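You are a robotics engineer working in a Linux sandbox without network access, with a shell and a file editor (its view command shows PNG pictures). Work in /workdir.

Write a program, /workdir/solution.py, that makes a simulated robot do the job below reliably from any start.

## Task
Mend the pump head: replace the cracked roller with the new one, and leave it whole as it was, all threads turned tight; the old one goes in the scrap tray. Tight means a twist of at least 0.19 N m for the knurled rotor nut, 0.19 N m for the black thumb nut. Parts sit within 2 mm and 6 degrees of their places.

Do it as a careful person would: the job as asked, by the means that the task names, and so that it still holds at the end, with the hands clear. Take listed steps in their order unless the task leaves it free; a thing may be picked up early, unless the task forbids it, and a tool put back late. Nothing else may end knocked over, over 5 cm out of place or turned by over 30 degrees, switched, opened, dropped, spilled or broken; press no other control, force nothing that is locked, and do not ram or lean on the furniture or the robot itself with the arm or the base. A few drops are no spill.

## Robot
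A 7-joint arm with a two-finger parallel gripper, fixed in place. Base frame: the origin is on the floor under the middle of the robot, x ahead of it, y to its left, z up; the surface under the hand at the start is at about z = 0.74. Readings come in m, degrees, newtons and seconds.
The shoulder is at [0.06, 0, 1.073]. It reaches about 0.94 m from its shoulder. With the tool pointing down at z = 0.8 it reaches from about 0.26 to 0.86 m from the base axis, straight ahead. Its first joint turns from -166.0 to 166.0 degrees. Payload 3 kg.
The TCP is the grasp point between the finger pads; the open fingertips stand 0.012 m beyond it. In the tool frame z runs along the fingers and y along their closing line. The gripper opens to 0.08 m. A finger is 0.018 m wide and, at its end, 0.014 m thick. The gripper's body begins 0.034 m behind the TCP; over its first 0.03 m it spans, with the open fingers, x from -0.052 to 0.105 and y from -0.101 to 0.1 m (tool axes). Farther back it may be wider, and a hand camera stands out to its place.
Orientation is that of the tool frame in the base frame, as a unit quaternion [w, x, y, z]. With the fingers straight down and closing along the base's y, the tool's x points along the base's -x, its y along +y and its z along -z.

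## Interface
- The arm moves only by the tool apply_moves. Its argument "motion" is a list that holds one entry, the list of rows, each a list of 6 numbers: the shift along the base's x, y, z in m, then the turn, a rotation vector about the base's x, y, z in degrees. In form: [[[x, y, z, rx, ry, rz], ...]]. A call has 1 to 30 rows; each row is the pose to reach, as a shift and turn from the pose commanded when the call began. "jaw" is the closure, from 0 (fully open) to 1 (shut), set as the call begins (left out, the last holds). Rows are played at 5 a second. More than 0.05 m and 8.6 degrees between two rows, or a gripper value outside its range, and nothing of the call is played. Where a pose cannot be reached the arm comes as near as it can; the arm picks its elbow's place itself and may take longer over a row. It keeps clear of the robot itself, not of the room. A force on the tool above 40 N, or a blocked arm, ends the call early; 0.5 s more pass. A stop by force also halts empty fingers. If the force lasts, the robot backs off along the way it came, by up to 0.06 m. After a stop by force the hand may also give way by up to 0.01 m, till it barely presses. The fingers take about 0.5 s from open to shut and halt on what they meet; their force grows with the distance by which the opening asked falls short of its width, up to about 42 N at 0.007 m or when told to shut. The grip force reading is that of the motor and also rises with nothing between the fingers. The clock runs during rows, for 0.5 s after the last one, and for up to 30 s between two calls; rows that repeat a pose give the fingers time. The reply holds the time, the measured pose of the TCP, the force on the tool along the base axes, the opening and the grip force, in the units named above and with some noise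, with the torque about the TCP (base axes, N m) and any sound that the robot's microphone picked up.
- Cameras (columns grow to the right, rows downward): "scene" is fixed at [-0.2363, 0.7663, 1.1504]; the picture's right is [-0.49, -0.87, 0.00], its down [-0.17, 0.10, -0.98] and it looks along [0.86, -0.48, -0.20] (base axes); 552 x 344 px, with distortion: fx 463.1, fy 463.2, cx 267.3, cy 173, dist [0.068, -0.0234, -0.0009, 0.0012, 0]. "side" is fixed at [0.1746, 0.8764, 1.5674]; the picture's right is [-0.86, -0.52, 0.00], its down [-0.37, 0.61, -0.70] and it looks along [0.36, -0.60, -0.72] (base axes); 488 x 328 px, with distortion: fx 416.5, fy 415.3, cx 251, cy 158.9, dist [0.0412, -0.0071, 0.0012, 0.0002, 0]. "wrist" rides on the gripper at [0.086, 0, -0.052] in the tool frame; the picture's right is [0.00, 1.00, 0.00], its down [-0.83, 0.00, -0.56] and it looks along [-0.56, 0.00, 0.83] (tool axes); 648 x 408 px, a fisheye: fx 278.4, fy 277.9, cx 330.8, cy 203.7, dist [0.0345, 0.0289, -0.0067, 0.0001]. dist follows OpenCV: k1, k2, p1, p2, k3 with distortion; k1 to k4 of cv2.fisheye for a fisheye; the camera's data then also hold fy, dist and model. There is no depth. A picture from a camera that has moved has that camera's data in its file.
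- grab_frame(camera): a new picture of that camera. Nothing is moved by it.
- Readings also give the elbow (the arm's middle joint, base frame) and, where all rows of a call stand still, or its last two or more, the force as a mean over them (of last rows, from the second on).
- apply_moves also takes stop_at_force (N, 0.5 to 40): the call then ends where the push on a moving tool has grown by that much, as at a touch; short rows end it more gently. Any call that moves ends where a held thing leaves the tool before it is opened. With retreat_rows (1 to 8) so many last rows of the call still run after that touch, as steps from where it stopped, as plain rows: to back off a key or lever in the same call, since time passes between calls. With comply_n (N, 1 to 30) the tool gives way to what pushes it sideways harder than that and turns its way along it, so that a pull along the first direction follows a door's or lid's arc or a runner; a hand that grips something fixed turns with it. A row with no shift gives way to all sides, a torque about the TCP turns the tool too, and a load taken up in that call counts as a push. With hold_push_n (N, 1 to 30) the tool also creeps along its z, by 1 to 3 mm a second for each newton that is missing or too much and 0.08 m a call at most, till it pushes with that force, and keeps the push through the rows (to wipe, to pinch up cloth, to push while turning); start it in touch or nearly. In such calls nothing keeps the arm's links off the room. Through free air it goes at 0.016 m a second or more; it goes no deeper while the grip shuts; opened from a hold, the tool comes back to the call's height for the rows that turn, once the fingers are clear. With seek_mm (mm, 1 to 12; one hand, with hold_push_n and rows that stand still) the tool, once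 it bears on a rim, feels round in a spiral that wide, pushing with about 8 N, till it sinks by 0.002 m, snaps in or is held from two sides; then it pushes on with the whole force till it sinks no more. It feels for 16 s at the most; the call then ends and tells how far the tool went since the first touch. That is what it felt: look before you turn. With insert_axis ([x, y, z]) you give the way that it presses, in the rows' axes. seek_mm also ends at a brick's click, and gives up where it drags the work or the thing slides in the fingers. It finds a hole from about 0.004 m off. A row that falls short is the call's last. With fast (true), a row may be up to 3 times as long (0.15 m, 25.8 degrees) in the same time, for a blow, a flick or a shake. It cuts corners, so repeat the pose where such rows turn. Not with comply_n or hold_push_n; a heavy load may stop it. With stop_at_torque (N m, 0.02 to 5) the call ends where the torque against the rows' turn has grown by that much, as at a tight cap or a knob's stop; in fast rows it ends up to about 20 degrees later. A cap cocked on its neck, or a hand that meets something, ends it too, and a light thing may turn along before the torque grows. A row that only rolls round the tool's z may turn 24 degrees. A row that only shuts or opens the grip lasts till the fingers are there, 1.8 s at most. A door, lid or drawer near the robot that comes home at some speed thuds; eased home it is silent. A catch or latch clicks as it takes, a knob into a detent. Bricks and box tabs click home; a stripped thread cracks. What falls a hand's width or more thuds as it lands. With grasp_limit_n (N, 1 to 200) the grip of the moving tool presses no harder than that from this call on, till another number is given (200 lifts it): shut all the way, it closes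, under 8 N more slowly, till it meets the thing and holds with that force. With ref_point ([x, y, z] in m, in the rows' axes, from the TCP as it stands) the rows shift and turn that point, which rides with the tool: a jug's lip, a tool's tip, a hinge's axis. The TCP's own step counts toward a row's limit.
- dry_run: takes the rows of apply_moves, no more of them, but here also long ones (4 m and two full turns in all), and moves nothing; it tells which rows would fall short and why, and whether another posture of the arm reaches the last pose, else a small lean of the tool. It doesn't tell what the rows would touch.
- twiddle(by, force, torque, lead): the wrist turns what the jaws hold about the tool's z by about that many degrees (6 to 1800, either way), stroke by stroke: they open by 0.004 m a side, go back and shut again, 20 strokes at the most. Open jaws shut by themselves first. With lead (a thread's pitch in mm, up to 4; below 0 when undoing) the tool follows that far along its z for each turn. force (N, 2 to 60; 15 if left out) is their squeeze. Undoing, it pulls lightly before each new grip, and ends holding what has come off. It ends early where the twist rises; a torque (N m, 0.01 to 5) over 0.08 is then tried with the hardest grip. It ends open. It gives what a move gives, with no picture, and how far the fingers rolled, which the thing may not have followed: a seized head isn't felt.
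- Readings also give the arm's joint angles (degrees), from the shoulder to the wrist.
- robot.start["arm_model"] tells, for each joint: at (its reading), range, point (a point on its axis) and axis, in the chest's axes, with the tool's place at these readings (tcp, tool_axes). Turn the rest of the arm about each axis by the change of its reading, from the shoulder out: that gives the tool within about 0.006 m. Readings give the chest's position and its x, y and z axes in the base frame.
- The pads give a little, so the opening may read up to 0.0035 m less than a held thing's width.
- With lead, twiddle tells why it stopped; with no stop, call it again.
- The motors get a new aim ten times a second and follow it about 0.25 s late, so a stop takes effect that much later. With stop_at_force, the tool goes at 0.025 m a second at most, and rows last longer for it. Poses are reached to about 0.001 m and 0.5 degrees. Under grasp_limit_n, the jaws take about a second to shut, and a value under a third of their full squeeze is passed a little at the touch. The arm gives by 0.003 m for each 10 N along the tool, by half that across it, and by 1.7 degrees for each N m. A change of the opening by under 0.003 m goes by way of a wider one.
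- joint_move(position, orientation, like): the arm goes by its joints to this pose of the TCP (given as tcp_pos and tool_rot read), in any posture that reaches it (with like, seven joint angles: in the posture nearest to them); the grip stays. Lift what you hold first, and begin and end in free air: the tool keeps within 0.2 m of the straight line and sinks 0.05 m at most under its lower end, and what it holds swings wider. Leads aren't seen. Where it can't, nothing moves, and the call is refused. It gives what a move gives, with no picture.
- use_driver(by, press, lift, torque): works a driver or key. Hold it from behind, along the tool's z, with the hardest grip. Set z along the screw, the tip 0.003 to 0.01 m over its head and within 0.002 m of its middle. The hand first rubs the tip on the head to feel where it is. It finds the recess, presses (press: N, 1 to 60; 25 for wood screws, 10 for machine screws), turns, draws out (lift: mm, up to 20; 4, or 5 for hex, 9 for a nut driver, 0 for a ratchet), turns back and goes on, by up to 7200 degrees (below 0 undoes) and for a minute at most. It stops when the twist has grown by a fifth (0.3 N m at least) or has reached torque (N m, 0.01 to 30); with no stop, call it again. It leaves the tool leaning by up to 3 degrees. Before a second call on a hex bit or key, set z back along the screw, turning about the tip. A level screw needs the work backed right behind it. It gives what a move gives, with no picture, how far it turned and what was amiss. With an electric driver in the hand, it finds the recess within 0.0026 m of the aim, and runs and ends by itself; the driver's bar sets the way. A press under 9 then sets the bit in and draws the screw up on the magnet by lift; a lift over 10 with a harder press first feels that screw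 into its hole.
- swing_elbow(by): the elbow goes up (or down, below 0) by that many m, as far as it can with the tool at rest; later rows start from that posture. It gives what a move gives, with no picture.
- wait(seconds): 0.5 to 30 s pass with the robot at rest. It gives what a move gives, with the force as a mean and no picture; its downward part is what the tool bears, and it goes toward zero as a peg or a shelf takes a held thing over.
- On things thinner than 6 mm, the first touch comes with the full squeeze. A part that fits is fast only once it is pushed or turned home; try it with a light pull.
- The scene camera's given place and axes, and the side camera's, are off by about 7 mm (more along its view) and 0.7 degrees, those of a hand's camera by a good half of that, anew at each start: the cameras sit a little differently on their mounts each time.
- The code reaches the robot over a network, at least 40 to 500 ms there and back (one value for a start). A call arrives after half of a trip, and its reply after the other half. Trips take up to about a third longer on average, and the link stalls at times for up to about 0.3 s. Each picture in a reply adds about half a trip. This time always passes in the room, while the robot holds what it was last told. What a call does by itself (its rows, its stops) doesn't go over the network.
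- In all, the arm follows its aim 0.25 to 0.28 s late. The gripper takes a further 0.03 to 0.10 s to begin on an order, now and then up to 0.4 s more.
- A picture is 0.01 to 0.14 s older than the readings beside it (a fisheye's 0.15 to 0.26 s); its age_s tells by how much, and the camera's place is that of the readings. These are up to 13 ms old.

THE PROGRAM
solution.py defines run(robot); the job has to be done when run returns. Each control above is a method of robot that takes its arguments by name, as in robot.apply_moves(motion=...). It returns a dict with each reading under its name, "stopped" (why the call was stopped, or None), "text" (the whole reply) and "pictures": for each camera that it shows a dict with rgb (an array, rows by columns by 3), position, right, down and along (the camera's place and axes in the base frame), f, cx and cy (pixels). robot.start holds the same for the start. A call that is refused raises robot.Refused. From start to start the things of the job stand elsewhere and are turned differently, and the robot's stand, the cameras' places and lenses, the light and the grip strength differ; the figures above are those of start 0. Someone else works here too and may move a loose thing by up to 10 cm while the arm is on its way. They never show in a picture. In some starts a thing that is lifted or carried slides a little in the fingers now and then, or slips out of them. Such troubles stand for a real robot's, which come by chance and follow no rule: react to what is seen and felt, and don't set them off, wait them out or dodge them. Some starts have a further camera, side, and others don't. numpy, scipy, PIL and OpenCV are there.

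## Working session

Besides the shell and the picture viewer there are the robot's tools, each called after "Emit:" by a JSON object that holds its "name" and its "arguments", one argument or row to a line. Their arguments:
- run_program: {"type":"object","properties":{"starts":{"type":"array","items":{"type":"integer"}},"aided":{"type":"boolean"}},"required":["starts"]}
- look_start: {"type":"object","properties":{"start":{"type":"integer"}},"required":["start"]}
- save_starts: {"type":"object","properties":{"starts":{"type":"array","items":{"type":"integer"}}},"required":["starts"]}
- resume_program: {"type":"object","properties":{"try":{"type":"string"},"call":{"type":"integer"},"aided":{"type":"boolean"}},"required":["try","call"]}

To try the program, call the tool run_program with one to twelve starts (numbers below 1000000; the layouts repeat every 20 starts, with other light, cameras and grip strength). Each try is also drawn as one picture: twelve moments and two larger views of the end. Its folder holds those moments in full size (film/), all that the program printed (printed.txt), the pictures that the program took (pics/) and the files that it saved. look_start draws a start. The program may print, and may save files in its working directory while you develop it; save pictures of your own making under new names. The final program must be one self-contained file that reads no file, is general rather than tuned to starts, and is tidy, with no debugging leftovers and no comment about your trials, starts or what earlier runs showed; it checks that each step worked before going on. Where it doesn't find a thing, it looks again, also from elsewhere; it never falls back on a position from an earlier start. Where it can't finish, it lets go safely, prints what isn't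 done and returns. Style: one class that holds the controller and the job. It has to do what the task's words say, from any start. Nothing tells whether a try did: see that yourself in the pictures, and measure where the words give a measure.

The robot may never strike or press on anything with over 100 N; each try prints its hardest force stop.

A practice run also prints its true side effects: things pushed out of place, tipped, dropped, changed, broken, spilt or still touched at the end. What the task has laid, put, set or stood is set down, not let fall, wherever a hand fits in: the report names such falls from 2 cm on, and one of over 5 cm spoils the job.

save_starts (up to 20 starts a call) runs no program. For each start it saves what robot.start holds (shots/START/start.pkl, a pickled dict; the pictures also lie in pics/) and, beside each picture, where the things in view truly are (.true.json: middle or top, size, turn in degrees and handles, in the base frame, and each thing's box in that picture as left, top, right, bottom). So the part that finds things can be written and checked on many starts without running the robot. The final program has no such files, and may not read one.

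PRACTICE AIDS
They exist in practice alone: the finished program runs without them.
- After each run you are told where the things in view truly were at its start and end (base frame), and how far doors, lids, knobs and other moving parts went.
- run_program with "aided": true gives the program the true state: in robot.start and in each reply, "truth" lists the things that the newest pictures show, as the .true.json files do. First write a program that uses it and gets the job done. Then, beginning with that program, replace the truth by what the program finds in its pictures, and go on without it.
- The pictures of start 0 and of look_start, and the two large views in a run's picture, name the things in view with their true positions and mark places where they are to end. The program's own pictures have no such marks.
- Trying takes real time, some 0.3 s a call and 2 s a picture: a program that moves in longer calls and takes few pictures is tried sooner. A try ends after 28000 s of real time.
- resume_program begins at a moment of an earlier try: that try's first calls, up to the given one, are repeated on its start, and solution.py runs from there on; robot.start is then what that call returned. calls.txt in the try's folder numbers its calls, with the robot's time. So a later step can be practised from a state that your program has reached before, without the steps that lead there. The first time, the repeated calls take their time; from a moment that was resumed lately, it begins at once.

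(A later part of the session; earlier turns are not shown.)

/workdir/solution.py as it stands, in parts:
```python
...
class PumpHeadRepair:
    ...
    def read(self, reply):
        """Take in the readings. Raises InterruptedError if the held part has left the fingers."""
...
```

Emit:
{"name": "run_program", "arguments": {
  "starts": [223,224,225,226,227,228,229,230,232,233,234,235]
}}

```text
start 223: the program ran to its end; ended at 1613 s after 841 calls; force stops 0; side effects: none; picture: runs/053_start223/film.png
truly, at the start (base frame, m): roller middle [0.563, 0.464, 0.831], turned -45.0 degrees; roller middle [0.519, 0.452, 0.831], turned -45.0 degrees; roller middle [0.555, 0.259, 0.753], turned 39.0 degrees; rotor plate middle [0.548, 0.449, 0.853], turned -45.0 degrees; pump cover middle [0.544, 0.445, 0.899], turned -45.0 degrees; nylon spacer middle [0.496, 0.494, 0.897], turned -45.0 degrees; nylon spacer middle [0.593, 0.397, 0.897], turned -45.0 degrees; knurled rotor nut middle [0.544, 0.445, 0.868], turned -45.0 degrees; black thumb nut middle [0.496, 0.494, 0.907], turned -45.0 degrees; black thumb nut middle [0.593, 0.397, 0.907], turned -45.0 degrees; cracked roller middle [0.551, 0.42, 0.831], turned -45.0 degrees; scrap top [0.687, 0.285, 0.744], turned -41.0 degrees
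truly, at the end (base frame, m): roller middle [0.562, 0.463, 0.831], turned -45.0 degrees; roller middle [0.519, 0.451, 0.831], turned -45.0 degrees; roller middle [0.551, 0.42, 0.831], turned 128.0 degrees; rotor plate middle [0.548, 0.449, 0.853], turned -45.0 degrees; pump cover middle [0.545, 0.445, 0.899], turned -45.0 degrees; nylon spacer middle [0.495, 0.493, 0.897], turned -50.0 degrees; nylon spacer middle [0.593, 0.397, 0.897], turned -38.0 degrees; knurled rotor nut middle [0.544, 0.445, 0.868], turned 165.0 degrees; black thumb nut middle [0.495, 0.494, 0.907], turned -82.0 degrees; black thumb nut middle [0.593, 0.396, 0.907], turned -89.0 degrees; cracked roller middle [0.686, 0.287, 0.757], turned -134.0 degrees; scrap top [0.687, 0.285, 0.744], turned -41.0 degrees; roller pump middle [0.544, 0.445, 0.826], turned -45.0 degrees; spares dish middle [0.389, 0.573, 0.746], turned -39.0 degrees; pump leaflet middle [0.788, 0.548, 0.873], turned -32.0 degrees; scrap tray middle [0.687, 0.285, 0.751], turned -41.0 degrees
The pump head is mended.

start 224: the program ran to its end; ended at 1673 s after 814 calls; force stops 0; side effects: none; picture: runs/053_start224/film.png
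truly, at the start (base frame, m): roller middle [0.626, -0.22, 0.831], turned -90.0 degrees; roller middle [0.587, -0.197, 0.831], turned -90.0 degrees; roller middle [0.4, -0.188, 0.753], turned -105.0 degrees; rotor plate middle [0.605, -0.22, 0.853], turned -90.0 degrees; pump cover middle [0.6, -0.22, 0.899], turned -90.0 degrees; nylon spacer middle [0.6, -0.151, 0.897], turned -90.0 degrees; nylon spacer middle [0.6, -0.289, 0.897], turned -90.0 degrees; knurled rotor nut middle [0.6, -0.22, 0.868], turned -90.0 degrees; black thumb nut middle [0.6, -0.151, 0.907], turned -90.0 degrees; black thumb nut middle [0.6, -0.289, 0.907], turned -90.0 degrees; cracked roller middle [0.587, -0.243, 0.831], turned -90.0 degrees; scrap top [0.524, -0.46, 0.744], turned -70.0 degrees
truly, at the end (base frame, m): roller middle [0.624, -0.22, 0.831], turned -89.0 degrees; roller middle [0.585, -0.198, 0.831], turned -89.0 degrees; roller middle [0.585, -0.243, 0.831], turned -15.0 degrees; rotor plate middle [0.603, -0.219, 0.853], turned -90.0 degrees; pump cover middle [0.598, -0.22, 0.899], turned -89.0 degrees; nylon spacer middle [0.597, -0.152, 0.897], turned -90.0 degrees; nylon spacer middle [0.599, -0.289, 0.897], turned -89.0 degrees; knurled rotor nut middle [0.598, -0.22, 0.868], turned 124.0 degrees; black thumb nut middle [0.597, -0.151, 0.907], turned -75.0 degrees; black thumb nut middle [0.598, -0.289, 0.907], turned -134.0 degrees; cracked roller middle [0.525, -0.46, 0.757], turned -180.0 degrees; scrap top [0.524, -0.46, 0.744], turned -70.0 degrees; roller pump middle [0.598, -0.22, 0.826], turned -90.0 degrees; spares dish middle [0.58, -0.02, 0.746], turned -84.0 degrees; pump leaflet middle [0.887, -0.21, 0.873], turned -100.0 degrees
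The pump head is mended.

start 225: the program ran to its end; ended at 1684 s after 837 calls; force stops 0; side effects: none; picture: runs/053_start225/film.png
truly, at the start (base frame, m): roller middle [0.563, 0.464, 0.831], turned -45.0 degrees; roller middle [0.519, 0.452, 0.831], turned -45.0 degrees; roller middle [0.463, 0.616, 0.753], turned 74.0 degrees; rotor plate middle [0.548, 0.449, 0.853], turned -45.0 degrees; pump cover middle [0.544, 0.445, 0.899], turned -45.0 degrees; nylon spacer middle [0.496, 0.494, 0.897], turned -45.0 degrees; nylon spacer middle [0.593, 0.397, 0.897], turned -45.0 degrees; knurled rotor nut middle [0.544, 0.445, 0.868], turned -45.0 degrees; black thumb nut middle [0.496, 0.494, 0.907], turned -45.0 degrees; black thumb nut middle [0.593, 0.397, 0.907], turned -45.0 degrees; cracked roller middle [0.551, 0.42, 0.831], turned -45.0 degrees; scrap top [0.647, 0.283, 0.744], turned -48.0 degrees
truly, at the end (base frame, m): roller middle [0.562, 0.465, 0.831], turned -44.0 degrees; roller middle [0.519, 0.453, 0.831], turned -45.0 degrees; roller middle [0.551, 0.421, 0.831], turned -120.0 degrees; rotor plate middle [0.548, 0.45, 0.853], turned -45.0 degrees; pump cover middle [0.545, 0.446, 0.899], turned -45.0 degrees; nylon spacer middle [0.495, 0.495, 0.897], turned -45.0 degrees; nylon spacer middle [0.594, 0.398, 0.897], turned -44.0 degrees; knurled rotor nut middle [0.545, 0.446, 0.868], turned 168.0 degrees; black thumb nut middle [0.495, 0.494, 0.907], turned -86.0 degrees; black thumb nut middle [0.594, 0.398, 0.907], turned -170.0 degrees; cracked roller middle [0.646, 0.284, 0.757], turned -15.0 degrees; scrap top [0.647, 0.283, 0.744], turned -48.0 degrees; roller pump middle [0.545, 0.446, 0.826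], turned -44.0 degrees; spares dish middle [0.389, 0.573, 0.746], turned -39.0 degrees; pump leaflet middle [0.735, 0.625, 0.873], turned -61.0 degrees; scrap tray middle [0.647, 0.283, 0.751], turned -48.0 degrees
The pump head is mended.

start 226: the program ran to its end; ended at 1594 s after 837 calls; force stops 0; side effects: none; picture: runs/053_start226/film.png
truly, at the start (base frame, m): roller middle [0.634, 0.393, 0.831], turned -45.0 degrees; roller middle [0.59, 0.381, 0.831], turned -45.0 degrees; roller middle [0.497, 0.3, 0.753], turned -145.0 degrees; rotor plate middle [0.619, 0.378, 0.853], turned -45.0 degrees; pump cover middle [0.615, 0.375, 0.899], turned -45.0 degrees; nylon spacer middle [0.566, 0.424, 0.897], turned -45.0 degrees; nylon spacer middle [0.664, 0.326, 0.897], turned -45.0 degrees; knurled rotor nut middle [0.615, 0.375, 0.868], turned -45.0 degrees; black thumb nut middle [0.566, 0.424, 0.907], turned -45.0 degrees; black thumb nut middle [0.664, 0.326, 0.907], turned -45.0 degrees; cracked roller middle [0.622, 0.35, 0.831], turned -45.0 degrees; scrap top [0.709, 0.192, 0.744], turned -59.0 degrees
truly, at the end (base frame, m): roller middle [0.632, 0.394, 0.831], turned -45.0 degrees; roller middle [0.589, 0.382, 0.831], turned -45.0 degrees; roller middle [0.621, 0.35, 0.831], turned -56.0 degrees; rotor plate middle [0.618, 0.378, 0.853], turned -45.0 degrees; pump cover middle [0.615, 0.375, 0.899], turned -45.0 degrees; nylon spacer middle [0.566, 0.424, 0.897], turned -42.0 degrees; nylon spacer middle [0.664, 0.326, 0.897], turned -44.0 degrees; knurled rotor nut middle [0.615, 0.375, 0.868], turned 157.0 degrees; black thumb nut middle [0.566, 0.424, 0.907], turned -169.0 degrees; black thumb nut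 middle [0.663, 0.326, 0.907], turned 175.0 degrees; cracked roller middle [0.708, 0.195, 0.757], turned -60.0 degrees; scrap top [0.709, 0.192, 0.744], turned -59.0 degrees; roller pump middle [0.615, 0.375, 0.826], turned -45.0 degrees; spares dish middle [0.46, 0.502, 0.746], turned -39.0 degrees; pump leaflet middle [0.751, 0.611, 0.873], turned -52.0 degrees; scrap tray middle [0.709, 0.192, 0.751], turned -59.0 degrees
The pump head is mended.

start 227: the program ran to its end; ended at 1516 s after 824 calls; force stops 0; side effects: none; picture: runs/053_start227/film.png
truly, at the start (base frame, m): roller middle [0.563, 0.464, 0.831], turned -45.0 degrees; roller middle [0.519, 0.452, 0.831], turned -45.0 degrees; roller middle [0.274, 0.603, 0.753], turned 174.0 degrees; rotor plate middle [0.548, 0.449, 0.853], turned -45.0 degrees; pump cover middle [0.544, 0.445, 0.899], turned -45.0 degrees; nylon spacer middle [0.496, 0.494, 0.897], turned -45.0 degrees; nylon spacer middle [0.593, 0.397, 0.897], turned -45.0 degrees; knurled rotor nut middle [0.544, 0.445, 0.868], turned -45.0 degrees; black thumb nut middle [0.496, 0.494, 0.907], turned -45.0 degrees; black thumb nut middle [0.593, 0.397, 0.907], turned -45.0 degrees; cracked roller middle [0.551, 0.42, 0.831], turned -45.0 degrees; scrap top [0.716, 0.289, 0.744], turned -74.0 degrees
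truly, at the end (base frame, m): roller middle [0.562, 0.464, 0.831], turned -45.0 degrees; roller middle [0.519, 0.453, 0.831], turned -45.0 degrees; roller middle [0.551, 0.421, 0.831], turned -95.0 degrees; rotor plate middle [0.548, 0.449, 0.853], turned -44.0 degrees; pump cover middle [0.545, 0.446, 0.899], turned -45.0 degrees; nylon spacer middle [0.495, 0.494, 0.897], turned -45.0 degrees; nylon spacer middle [0.593, 0.397, 0.897], turned -44.0 degrees; knurled rotor nut middle [0.544, 0.446, 0.868], turned 171.0 degrees; black thumb nut middle [0.495, 0.494, 0.907], turned -92.0 degrees; black thumb nut middle [0.593, 0.397, 0.907], turned -94.0 degrees; cracked roller middle [0.715, 0.288, 0.757], turned -135.0 degrees; scrap top [0.716, 0.289, 0.744], turned -74.0 degrees; roller pump middle [0.544, 0.446, 0.826], turned -45.0 degrees; spares dish middle [0.389, 0.573, 0.746], turned -39.0 degrees; pump leaflet middle [0.747, 0.623, 0.873], turned -55.0 degrees; scrap tray middle [0.716, 0.289, 0.751], turned -74.0 degrees
The pump head is mended.

start 228: the program ran to its end; ended at 1860 s after 908 calls; force stops 0; side effects: none; picture: runs/053_start228/film.png
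truly, at the start (base frame, m): roller middle [0.669, 0.429, 0.831], turned -45.0 degrees; roller middle [0.625, 0.417, 0.831], turned -45.0 degrees; roller middle [0.593, 0.592, 0.753], turned -54.0 degrees; rotor plate middle [0.654, 0.414, 0.853], turned -45.0 degrees; pump cover middle [0.651, 0.41, 0.899], turned -45.0 degrees; nylon spacer middle [0.602, 0.459, 0.897], turned -45.0 degrees; nylon spacer middle [0.699, 0.361, 0.897], turned -45.0 degrees; knurled rotor nut middle [0.651, 0.41, 0.868], turned -45.0 degrees; black thumb nut middle [0.602, 0.459, 0.907], turned -45.0 degrees; black thumb nut middle [0.699, 0.361, 0.907], turned -45.0 degrees; cracked roller middle [0.657, 0.385, 0.831], turned -45.0 degrees; scrap top [0.827, 0.197, 0.744], turned -60.0 degrees
truly, at the end (base frame, m): roller middle [0.668, 0.428, 0.831], turned -46.0 degrees; roller middle [0.625, 0.416, 0.831], turned -46.0 degrees; roller middle [0.656, 0.384, 0.831], turned 94.0 degrees; rotor plate middle [0.654, 0.413, 0.853], turned -46.0 degrees; pump cover middle [0.649, 0.409, 0.899], turned -45.0 degrees; nylon spacer middle [0.602, 0.459, 0.897], turned -46.0 degrees; nylon spacer middle [0.698, 0.36, 0.897], turned -42.0 degrees; knurled rotor nut middle [0.65, 0.409, 0.868], turned 173.0 degrees; black thumb nut middle [0.602, 0.459, 0.907], turned -92.0 degrees; black thumb nut middle [0.699, 0.36, 0.907], turned -170.0 degrees; cracked roller middle [0.828, 0.197, 0.757], turned -165.0 degrees; scrap top [0.827, 0.197, 0.744], turned -60.0 degrees; roller pump middle [0.65, 0.409, 0.826], turned -45.0 degrees; spares dish middle [0.495, 0.537, 0.746], turned -39.0 degrees; pump leaflet middle [0.869, 0.64, 0.873], turned -47.0 degrees
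the cover slipped out of the fingers
the rotor nut slipped out of the fingers
The pump head is mended.

start 229: the program ran to its end; ended at 2101 s after 954 calls; force stops 0; side effects: none; picture: runs/053_start229/film.png
truly, at the start (base frame, m): roller middle [0.563, 0.464, 0.831], turned -45.0 degrees; roller middle [0.519, 0.452, 0.831], turned -45.0 degrees; roller middle [0.482, 0.677, 0.753], turned 90.0 degrees; rotor plate middle [0.548, 0.449, 0.853], turned -45.0 degrees; pump cover middle [0.544, 0.445, 0.899], turned -45.0 degrees; nylon spacer middle [0.496, 0.494, 0.897], turned -45.0 degrees; nylon spacer middle [0.593, 0.397, 0.897], turned -45.0 degrees; knurled rotor nut middle [0.544, 0.445, 0.868], turned -45.0 degrees; black thumb nut middle [0.496, 0.494, 0.907], turned -45.0 degrees; black thumb nut middle [0.593, 0.397, 0.907], turned -45.0 degrees; cracked roller middle [0.551, 0.42, 0.831], turned -45.0 degrees; scrap top [0.752, 0.316, 0.744], turned -26.0 degrees
truly, at the end (base frame, m): roller middle [0.563, 0.463, 0.831], turned -46.0 degrees; roller middle [0.52, 0.452, 0.831], turned -46.0 degrees; roller middle [0.551, 0.42, 0.831], turned 164.0 degrees; rotor plate middle [0.548, 0.449, 0.853], turned -46.0 degrees; pump cover middle [0.543, 0.445, 0.899], turned -45.0 degrees; nylon spacer middle [0.497, 0.494, 0.897], turned -46.0 degrees; nylon spacer middle [0.592, 0.396, 0.897], turned -44.0 degrees; knurled rotor nut middle [0.544, 0.445, 0.868], turned 176.0 degrees; black thumb nut middle [0.496, 0.494, 0.907], turned -83.0 degrees; black thumb nut middle [0.593, 0.396, 0.907], turned -153.0 degrees; cracked roller middle [0.753, 0.318, 0.757], turned -135.0 degrees; scrap top [0.752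, 0.316, 0.744], turned -26.0 degrees; roller pump middle [0.544, 0.445, 0.826], turned -45.0 degrees; spares dish middle [0.389, 0.573, 0.746], turned -39.0 degrees; pump leaflet middle [0.698, 0.726, 0.873], turned -43.0 degrees; scrap tray middle [0.752, 0.316, 0.751], turned -26.0 degrees
the rotor plate slipped out of the fingers
the rotor plate slipped out of the fingers
The pump head is mended.

start 230: the program ran to its end; ended at 1845 s after 875 calls; force stops 0; side effects: none; picture: runs/053_start230/film.png
truly, at the start (base frame, m): roller middle [0.598, 0.429, 0.831], turned -45.0 degrees; roller middle [0.555, 0.417, 0.831], turned -45.0 degrees; roller middle [0.457, 0.357, 0.753], turned -73.0 degrees; rotor plate middle [0.584, 0.414, 0.853], turned -45.0 degrees; pump cover middle [0.58, 0.41, 0.899], turned -45.0 degrees; nylon spacer middle [0.531, 0.459, 0.897], turned -45.0 degrees; nylon spacer middle [0.629, 0.361, 0.897], turned -45.0 degrees; knurled rotor nut middle [0.58, 0.41, 0.868], turned -45.0 degrees; black thumb nut middle [0.531, 0.459, 0.907], turned -45.0 degrees; black thumb nut middle [0.629, 0.361, 0.907], turned -45.0 degrees; cracked roller middle [0.587, 0.385, 0.831], turned -45.0 degrees; scrap top [0.79, 0.222, 0.744], turned -67.0 degrees
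truly, at the end (base frame, m): roller middle [0.595, 0.427, 0.831], turned -44.0 degrees; roller middle [0.552, 0.414, 0.831], turned -44.0 degrees; roller middle [0.584, 0.383, 0.831], turned 17.0 degrees; rotor plate middle [0.581, 0.412, 0.853], turned -44.0 degrees; pump cover middle [0.577, 0.408, 0.899], turned -44.0 degrees; nylon spacer middle [0.528, 0.456, 0.897], turned -41.0 degrees; nylon spacer middle [0.627, 0.36, 0.897], turned -37.0 degrees; knurled rotor nut middle [0.577, 0.408, 0.868], turned 165.0 degrees; black thumb nut middle [0.527, 0.456, 0.907], turned -89.0 degrees; black thumb nut middle [0.626, 0.36, 0.907], turned -178.0 degrees; cracked roller middle [0.791, 0.222, 0.757], turned -134.0 degrees; scrap top [0.79, 0.222, 0.744], turned -67.0 degrees; roller pump middle [0.577, 0.408, 0.826], turned -44.0 degrees; spares dish middle [0.424, 0.537, 0.746], turned -39.0 degrees; pump leaflet middle [0.732, 0.647, 0.873], turned -54.0 degrees
The pump head is mended.

start 232: the program ran to its end; ended at 1499 s after 862 calls; force stops 0; side effects: none; picture: runs/053_start232/film.png
truly, at the start (base frame, m): roller middle [0.598, 0.358, 0.831], turned -45.0 degrees; roller middle [0.555, 0.346, 0.831], turned -45.0 degrees; roller middle [0.464, 0.278, 0.753], turned 40.0 degrees; rotor plate middle [0.584, 0.343, 0.853], turned -45.0 degrees; pump cover middle [0.58, 0.339, 0.899], turned -45.0 degrees; nylon spacer middle [0.531, 0.388, 0.897], turned -45.0 degrees; nylon spacer middle [0.629, 0.291, 0.897], turned -45.0 degrees; knurled rotor nut middle [0.58, 0.339, 0.868], turned -45.0 degrees; black thumb nut middle [0.531, 0.388, 0.907], turned -45.0 degrees; black thumb nut middle [0.629, 0.291, 0.907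], turned -45.0 degrees; cracked roller middle [0.587, 0.314, 0.831], turned -45.0 degrees; scrap top [0.683, 0.166, 0.744], turned -154.0 degrees
truly, at the end (base frame, m): roller middle [0.597, 0.358, 0.831], turned -44.0 degrees; roller middle [0.554, 0.346, 0.831], turned -45.0 degrees; roller middle [0.586, 0.315, 0.831], turned 116.0 degrees; rotor plate middle [0.583, 0.343, 0.853], turned -45.0 degrees; pump cover middle [0.58, 0.339, 0.899], turned -44.0 degrees; nylon spacer middle [0.53, 0.388, 0.897], turned -35.0 degrees; nylon spacer middle [0.629, 0.291, 0.897], turned -45.0 degrees; knurled rotor nut middle [0.579, 0.339, 0.868], turned -178.0 degrees; black thumb nut middle [0.53, 0.388, 0.907], turned -67.0 degrees; black thumb nut middle [0.629, 0.291, 0.907], turned -170.0 degrees; cracked roller middle [0.681, 0.165, 0.757], turned -90.0 degrees; scrap top [0.683, 0.166, 0.744], turned -154.0 degrees; roller pump middle [0.579, 0.339, 0.826], turned -44.0 degrees; spares dish middle [0.424, 0.467, 0.746], turned -39.0 degrees; pump leaflet middle [0.813, 0.537, 0.873], turned -48.0 degrees; scrap tray middle [0.683, 0.166, 0.751], turned -154.0 degrees
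the rotor nut slipped out of the fingers
The pump head is mended.

start 233: the program ran to its end; ended at 1456 s after 798 calls; force stops 0; side effects: none; picture: runs/053_start233/film.png
truly, at the start (base frame, m): roller middle [0.634, 0.322, 0.831], turned -45.0 degrees; roller middle [0.59, 0.311, 0.831], turned -45.0 degrees; roller middle [0.41, 0.313, 0.753], turned 2.0 degrees; rotor plate middle [0.619, 0.308, 0.853], turned -45.0 degrees; pump cover middle [0.615, 0.304, 0.899], turned -45.0 degrees; nylon spacer middle [0.566, 0.353, 0.897], turned -45.0 degrees; nylon spacer middle [0.664, 0.255, 0.897], turned -45.0 degrees; knurled rotor nut middle [0.615, 0.304, 0.868], turned -45.0 degrees; black thumb nut middle [0.566, 0.353, 0.907], turned -45.0 degrees; black thumb nut middle [0.664, 0.255, 0.907], turned -45.0 degrees; cracked roller middle [0.622, 0.279, 0.831], turned -45.0 degrees; scrap top [0.663, 0.071, 0.744], turned -20.0 degrees
truly, at the end (base frame, m): roller middle [0.634, 0.32, 0.831], turned -46.0 degrees; roller middle [0.59, 0.309, 0.831], turned -46.0 degrees; roller middle [0.621, 0.277, 0.831], turned 90.0 degrees; rotor plate middle [0.618, 0.306, 0.853], turned -46.0 degrees; pump cover middle [0.616, 0.302, 0.899], turned -46.0 degrees; nylon spacer middle [0.567, 0.352, 0.897], turned -47.0 degrees; nylon spacer middle [0.664, 0.253, 0.897], turned -45.0 degrees; knurled rotor nut middle [0.615, 0.302, 0.868], turned 151.0 degrees; black thumb nut middle [0.567, 0.352, 0.907], turned -71.0 degrees; black thumb nut middle [0.663, 0.252, 0.907], turned -177.0 degrees; cracked roller middle [0.664, 0.07, 0.757], turned -135.0 degrees; scrap top [0.663, 0.071, 0.744], turned -20.0 degrees; roller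 pump middle [0.615, 0.302, 0.826], turned -46.0 degrees; spares dish middle [0.46, 0.431, 0.746], turned -39.0 degrees; pump leaflet middle [0.831, 0.462, 0.873], turned -51.0 degrees; scrap tray middle [0.663, 0.071, 0.751], turned -20.0 degrees
The pump head is mended.

start 234: the program ran to its end; ended at 1518 s after 801 calls; force stops 0; side effects: none; picture: runs/053_start234/film.png
truly, at the start (base frame, m): roller middle [0.563, 0.393, 0.831], turned -45.0 degrees; roller middle [0.519, 0.381, 0.831], turned -45.0 degrees; roller middle [0.611, 0.499, 0.753], turned 179.0 degrees; rotor plate middle [0.548, 0.378, 0.853], turned -45.0 degrees; pump cover middle [0.544, 0.375, 0.899], turned -45.0 degrees; nylon spacer middle [0.496, 0.424, 0.897], turned -45.0 degrees; nylon spacer middle [0.593, 0.326, 0.897], turned -45.0 degrees; knurled rotor nut middle [0.544, 0.375, 0.868], turned -45.0 degrees; black thumb nut middle [0.496, 0.424, 0.907], turned -45.0 degrees; black thumb nut middle [0.593, 0.326, 0.907], turned -45.0 degrees; cracked roller middle [0.551, 0.35, 0.831], turned -45.0 degrees; scrap top [0.698, 0.187, 0.744], turned -64.0 degrees
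truly, at the end (base frame, m): roller middle [0.563, 0.393, 0.831], turned -45.0 degrees; roller middle [0.519, 0.382, 0.831], turned -45.0 degrees; roller middle [0.551, 0.35, 0.831], turned 75.0 degrees; rotor plate middle [0.548, 0.379, 0.853], turned -45.0 degrees; pump cover middle [0.544, 0.374, 0.899], turned -45.0 degrees; nylon spacer middle [0.495, 0.423, 0.897], turned -49.0 degrees; nylon spacer middle [0.593, 0.326, 0.897], turned -45.0 degrees; knurled rotor nut middle [0.544, 0.374, 0.868], turned 151.0 degrees; black thumb nut middle [0.495, 0.423, 0.907], turned -59.0 degrees; black thumb nut middle [0.593, 0.326, 0.907], turned -62.0 degrees; cracked roller middle [0.698, 0.189, 0.757], turned -135.0 degrees; scrap top [0.698, 0.187, 0.744], turned -64.0 degrees; roller pump middle [0.544, 0.374, 0.826], turned -45.0 degrees; spares dish middle [0.389, 0.502, 0.746], turned -39.0 degrees; pump leaflet middle [0.746, 0.597, 0.873], turned -49.0 degrees; scrap tray middle [0.698, 0.187, 0.751], turned -64.0 degrees
The pump head is mended.

start 235: the program ran to its end; ended at 1593 s after 829 calls; force stops 0; side effects: none; picture: runs/053_start235/film.png
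truly, at the start (base frame, m): roller middle [0.669, 0.429, 0.831], turned -45.0 degrees; roller middle [0.625, 0.417, 0.831], turned -45.0 degrees; roller middle [0.434, 0.44, 0.753], turned 13.0 degrees; rotor plate middle [0.654, 0.414, 0.853], turned -45.0 degrees; pump cover middle [0.651, 0.41, 0.899], turned -45.0 degrees; nylon spacer middle [0.602, 0.459, 0.897], turned -45.0 degrees; nylon spacer middle [0.699, 0.361, 0.897], turned -45.0 degrees; knurled rotor nut middle [0.651, 0.41, 0.868], turned -45.0 degrees; black thumb nut middle [0.602, 0.459, 0.907], turned -45.0 degrees; black thumb nut middle [0.699, 0.361, 0.907], turned -45.0 degrees; cracked roller middle [0.657, 0.385, 0.831], turned -45.0 degrees; scrap top [0.766, 0.26, 0.744], turned -72.0 degrees
truly, at the end (base frame, m): roller middle [0.669, 0.428, 0.831], turned -45.0 degrees; roller middle [0.626, 0.417, 0.831], turned -45.0 degrees; roller middle [0.657, 0.385, 0.831], turned 102.0 degrees; rotor plate middle [0.654, 0.413, 0.853], turned -45.0 degrees; pump cover middle [0.651, 0.41, 0.899], turned -45.0 degrees; nylon spacer middle [0.602, 0.458, 0.897], turned -46.0 degrees; nylon spacer middle [0.699, 0.36, 0.897], turned -45.0 degrees; knurled rotor nut middle [0.65, 0.41, 0.868], turned -180.0 degrees; black thumb nut middle [0.602, 0.459, 0.907], turned -171.0 degrees; black thumb nut middle [0.699, 0.361, 0.907], turned -163.0 degrees; cracked roller middle [0.768, 0.257, 0.757], turned -15.0 degrees; scrap top [0.766, 0.26, 0.744], turned -72.0 degrees; roller pump middle [0.65, 0.41, 0.826], turned -45.0 degrees; pump leaflet middle [0.744, 0.604, 0.873], turned -48.0 degrees; spares dish middle [0.495, 0.537, 0.746], turned -39.0 degrees; scrap tray middle [0.766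, 0.26, 0.751], turned -72.0 degrees
The pump head is mended.
```

```bash
cd /workdir; cmp solution.py old/pump_v15.py && echo same; python3 -c "import ast;ast.parse(open('solution.py').read());print('ok')"; wc -l solution.py; grep -n "open(\|truth\|pickle\|imwrite" solution.py | head
```

```text
same
ok
1426 solution.py
```

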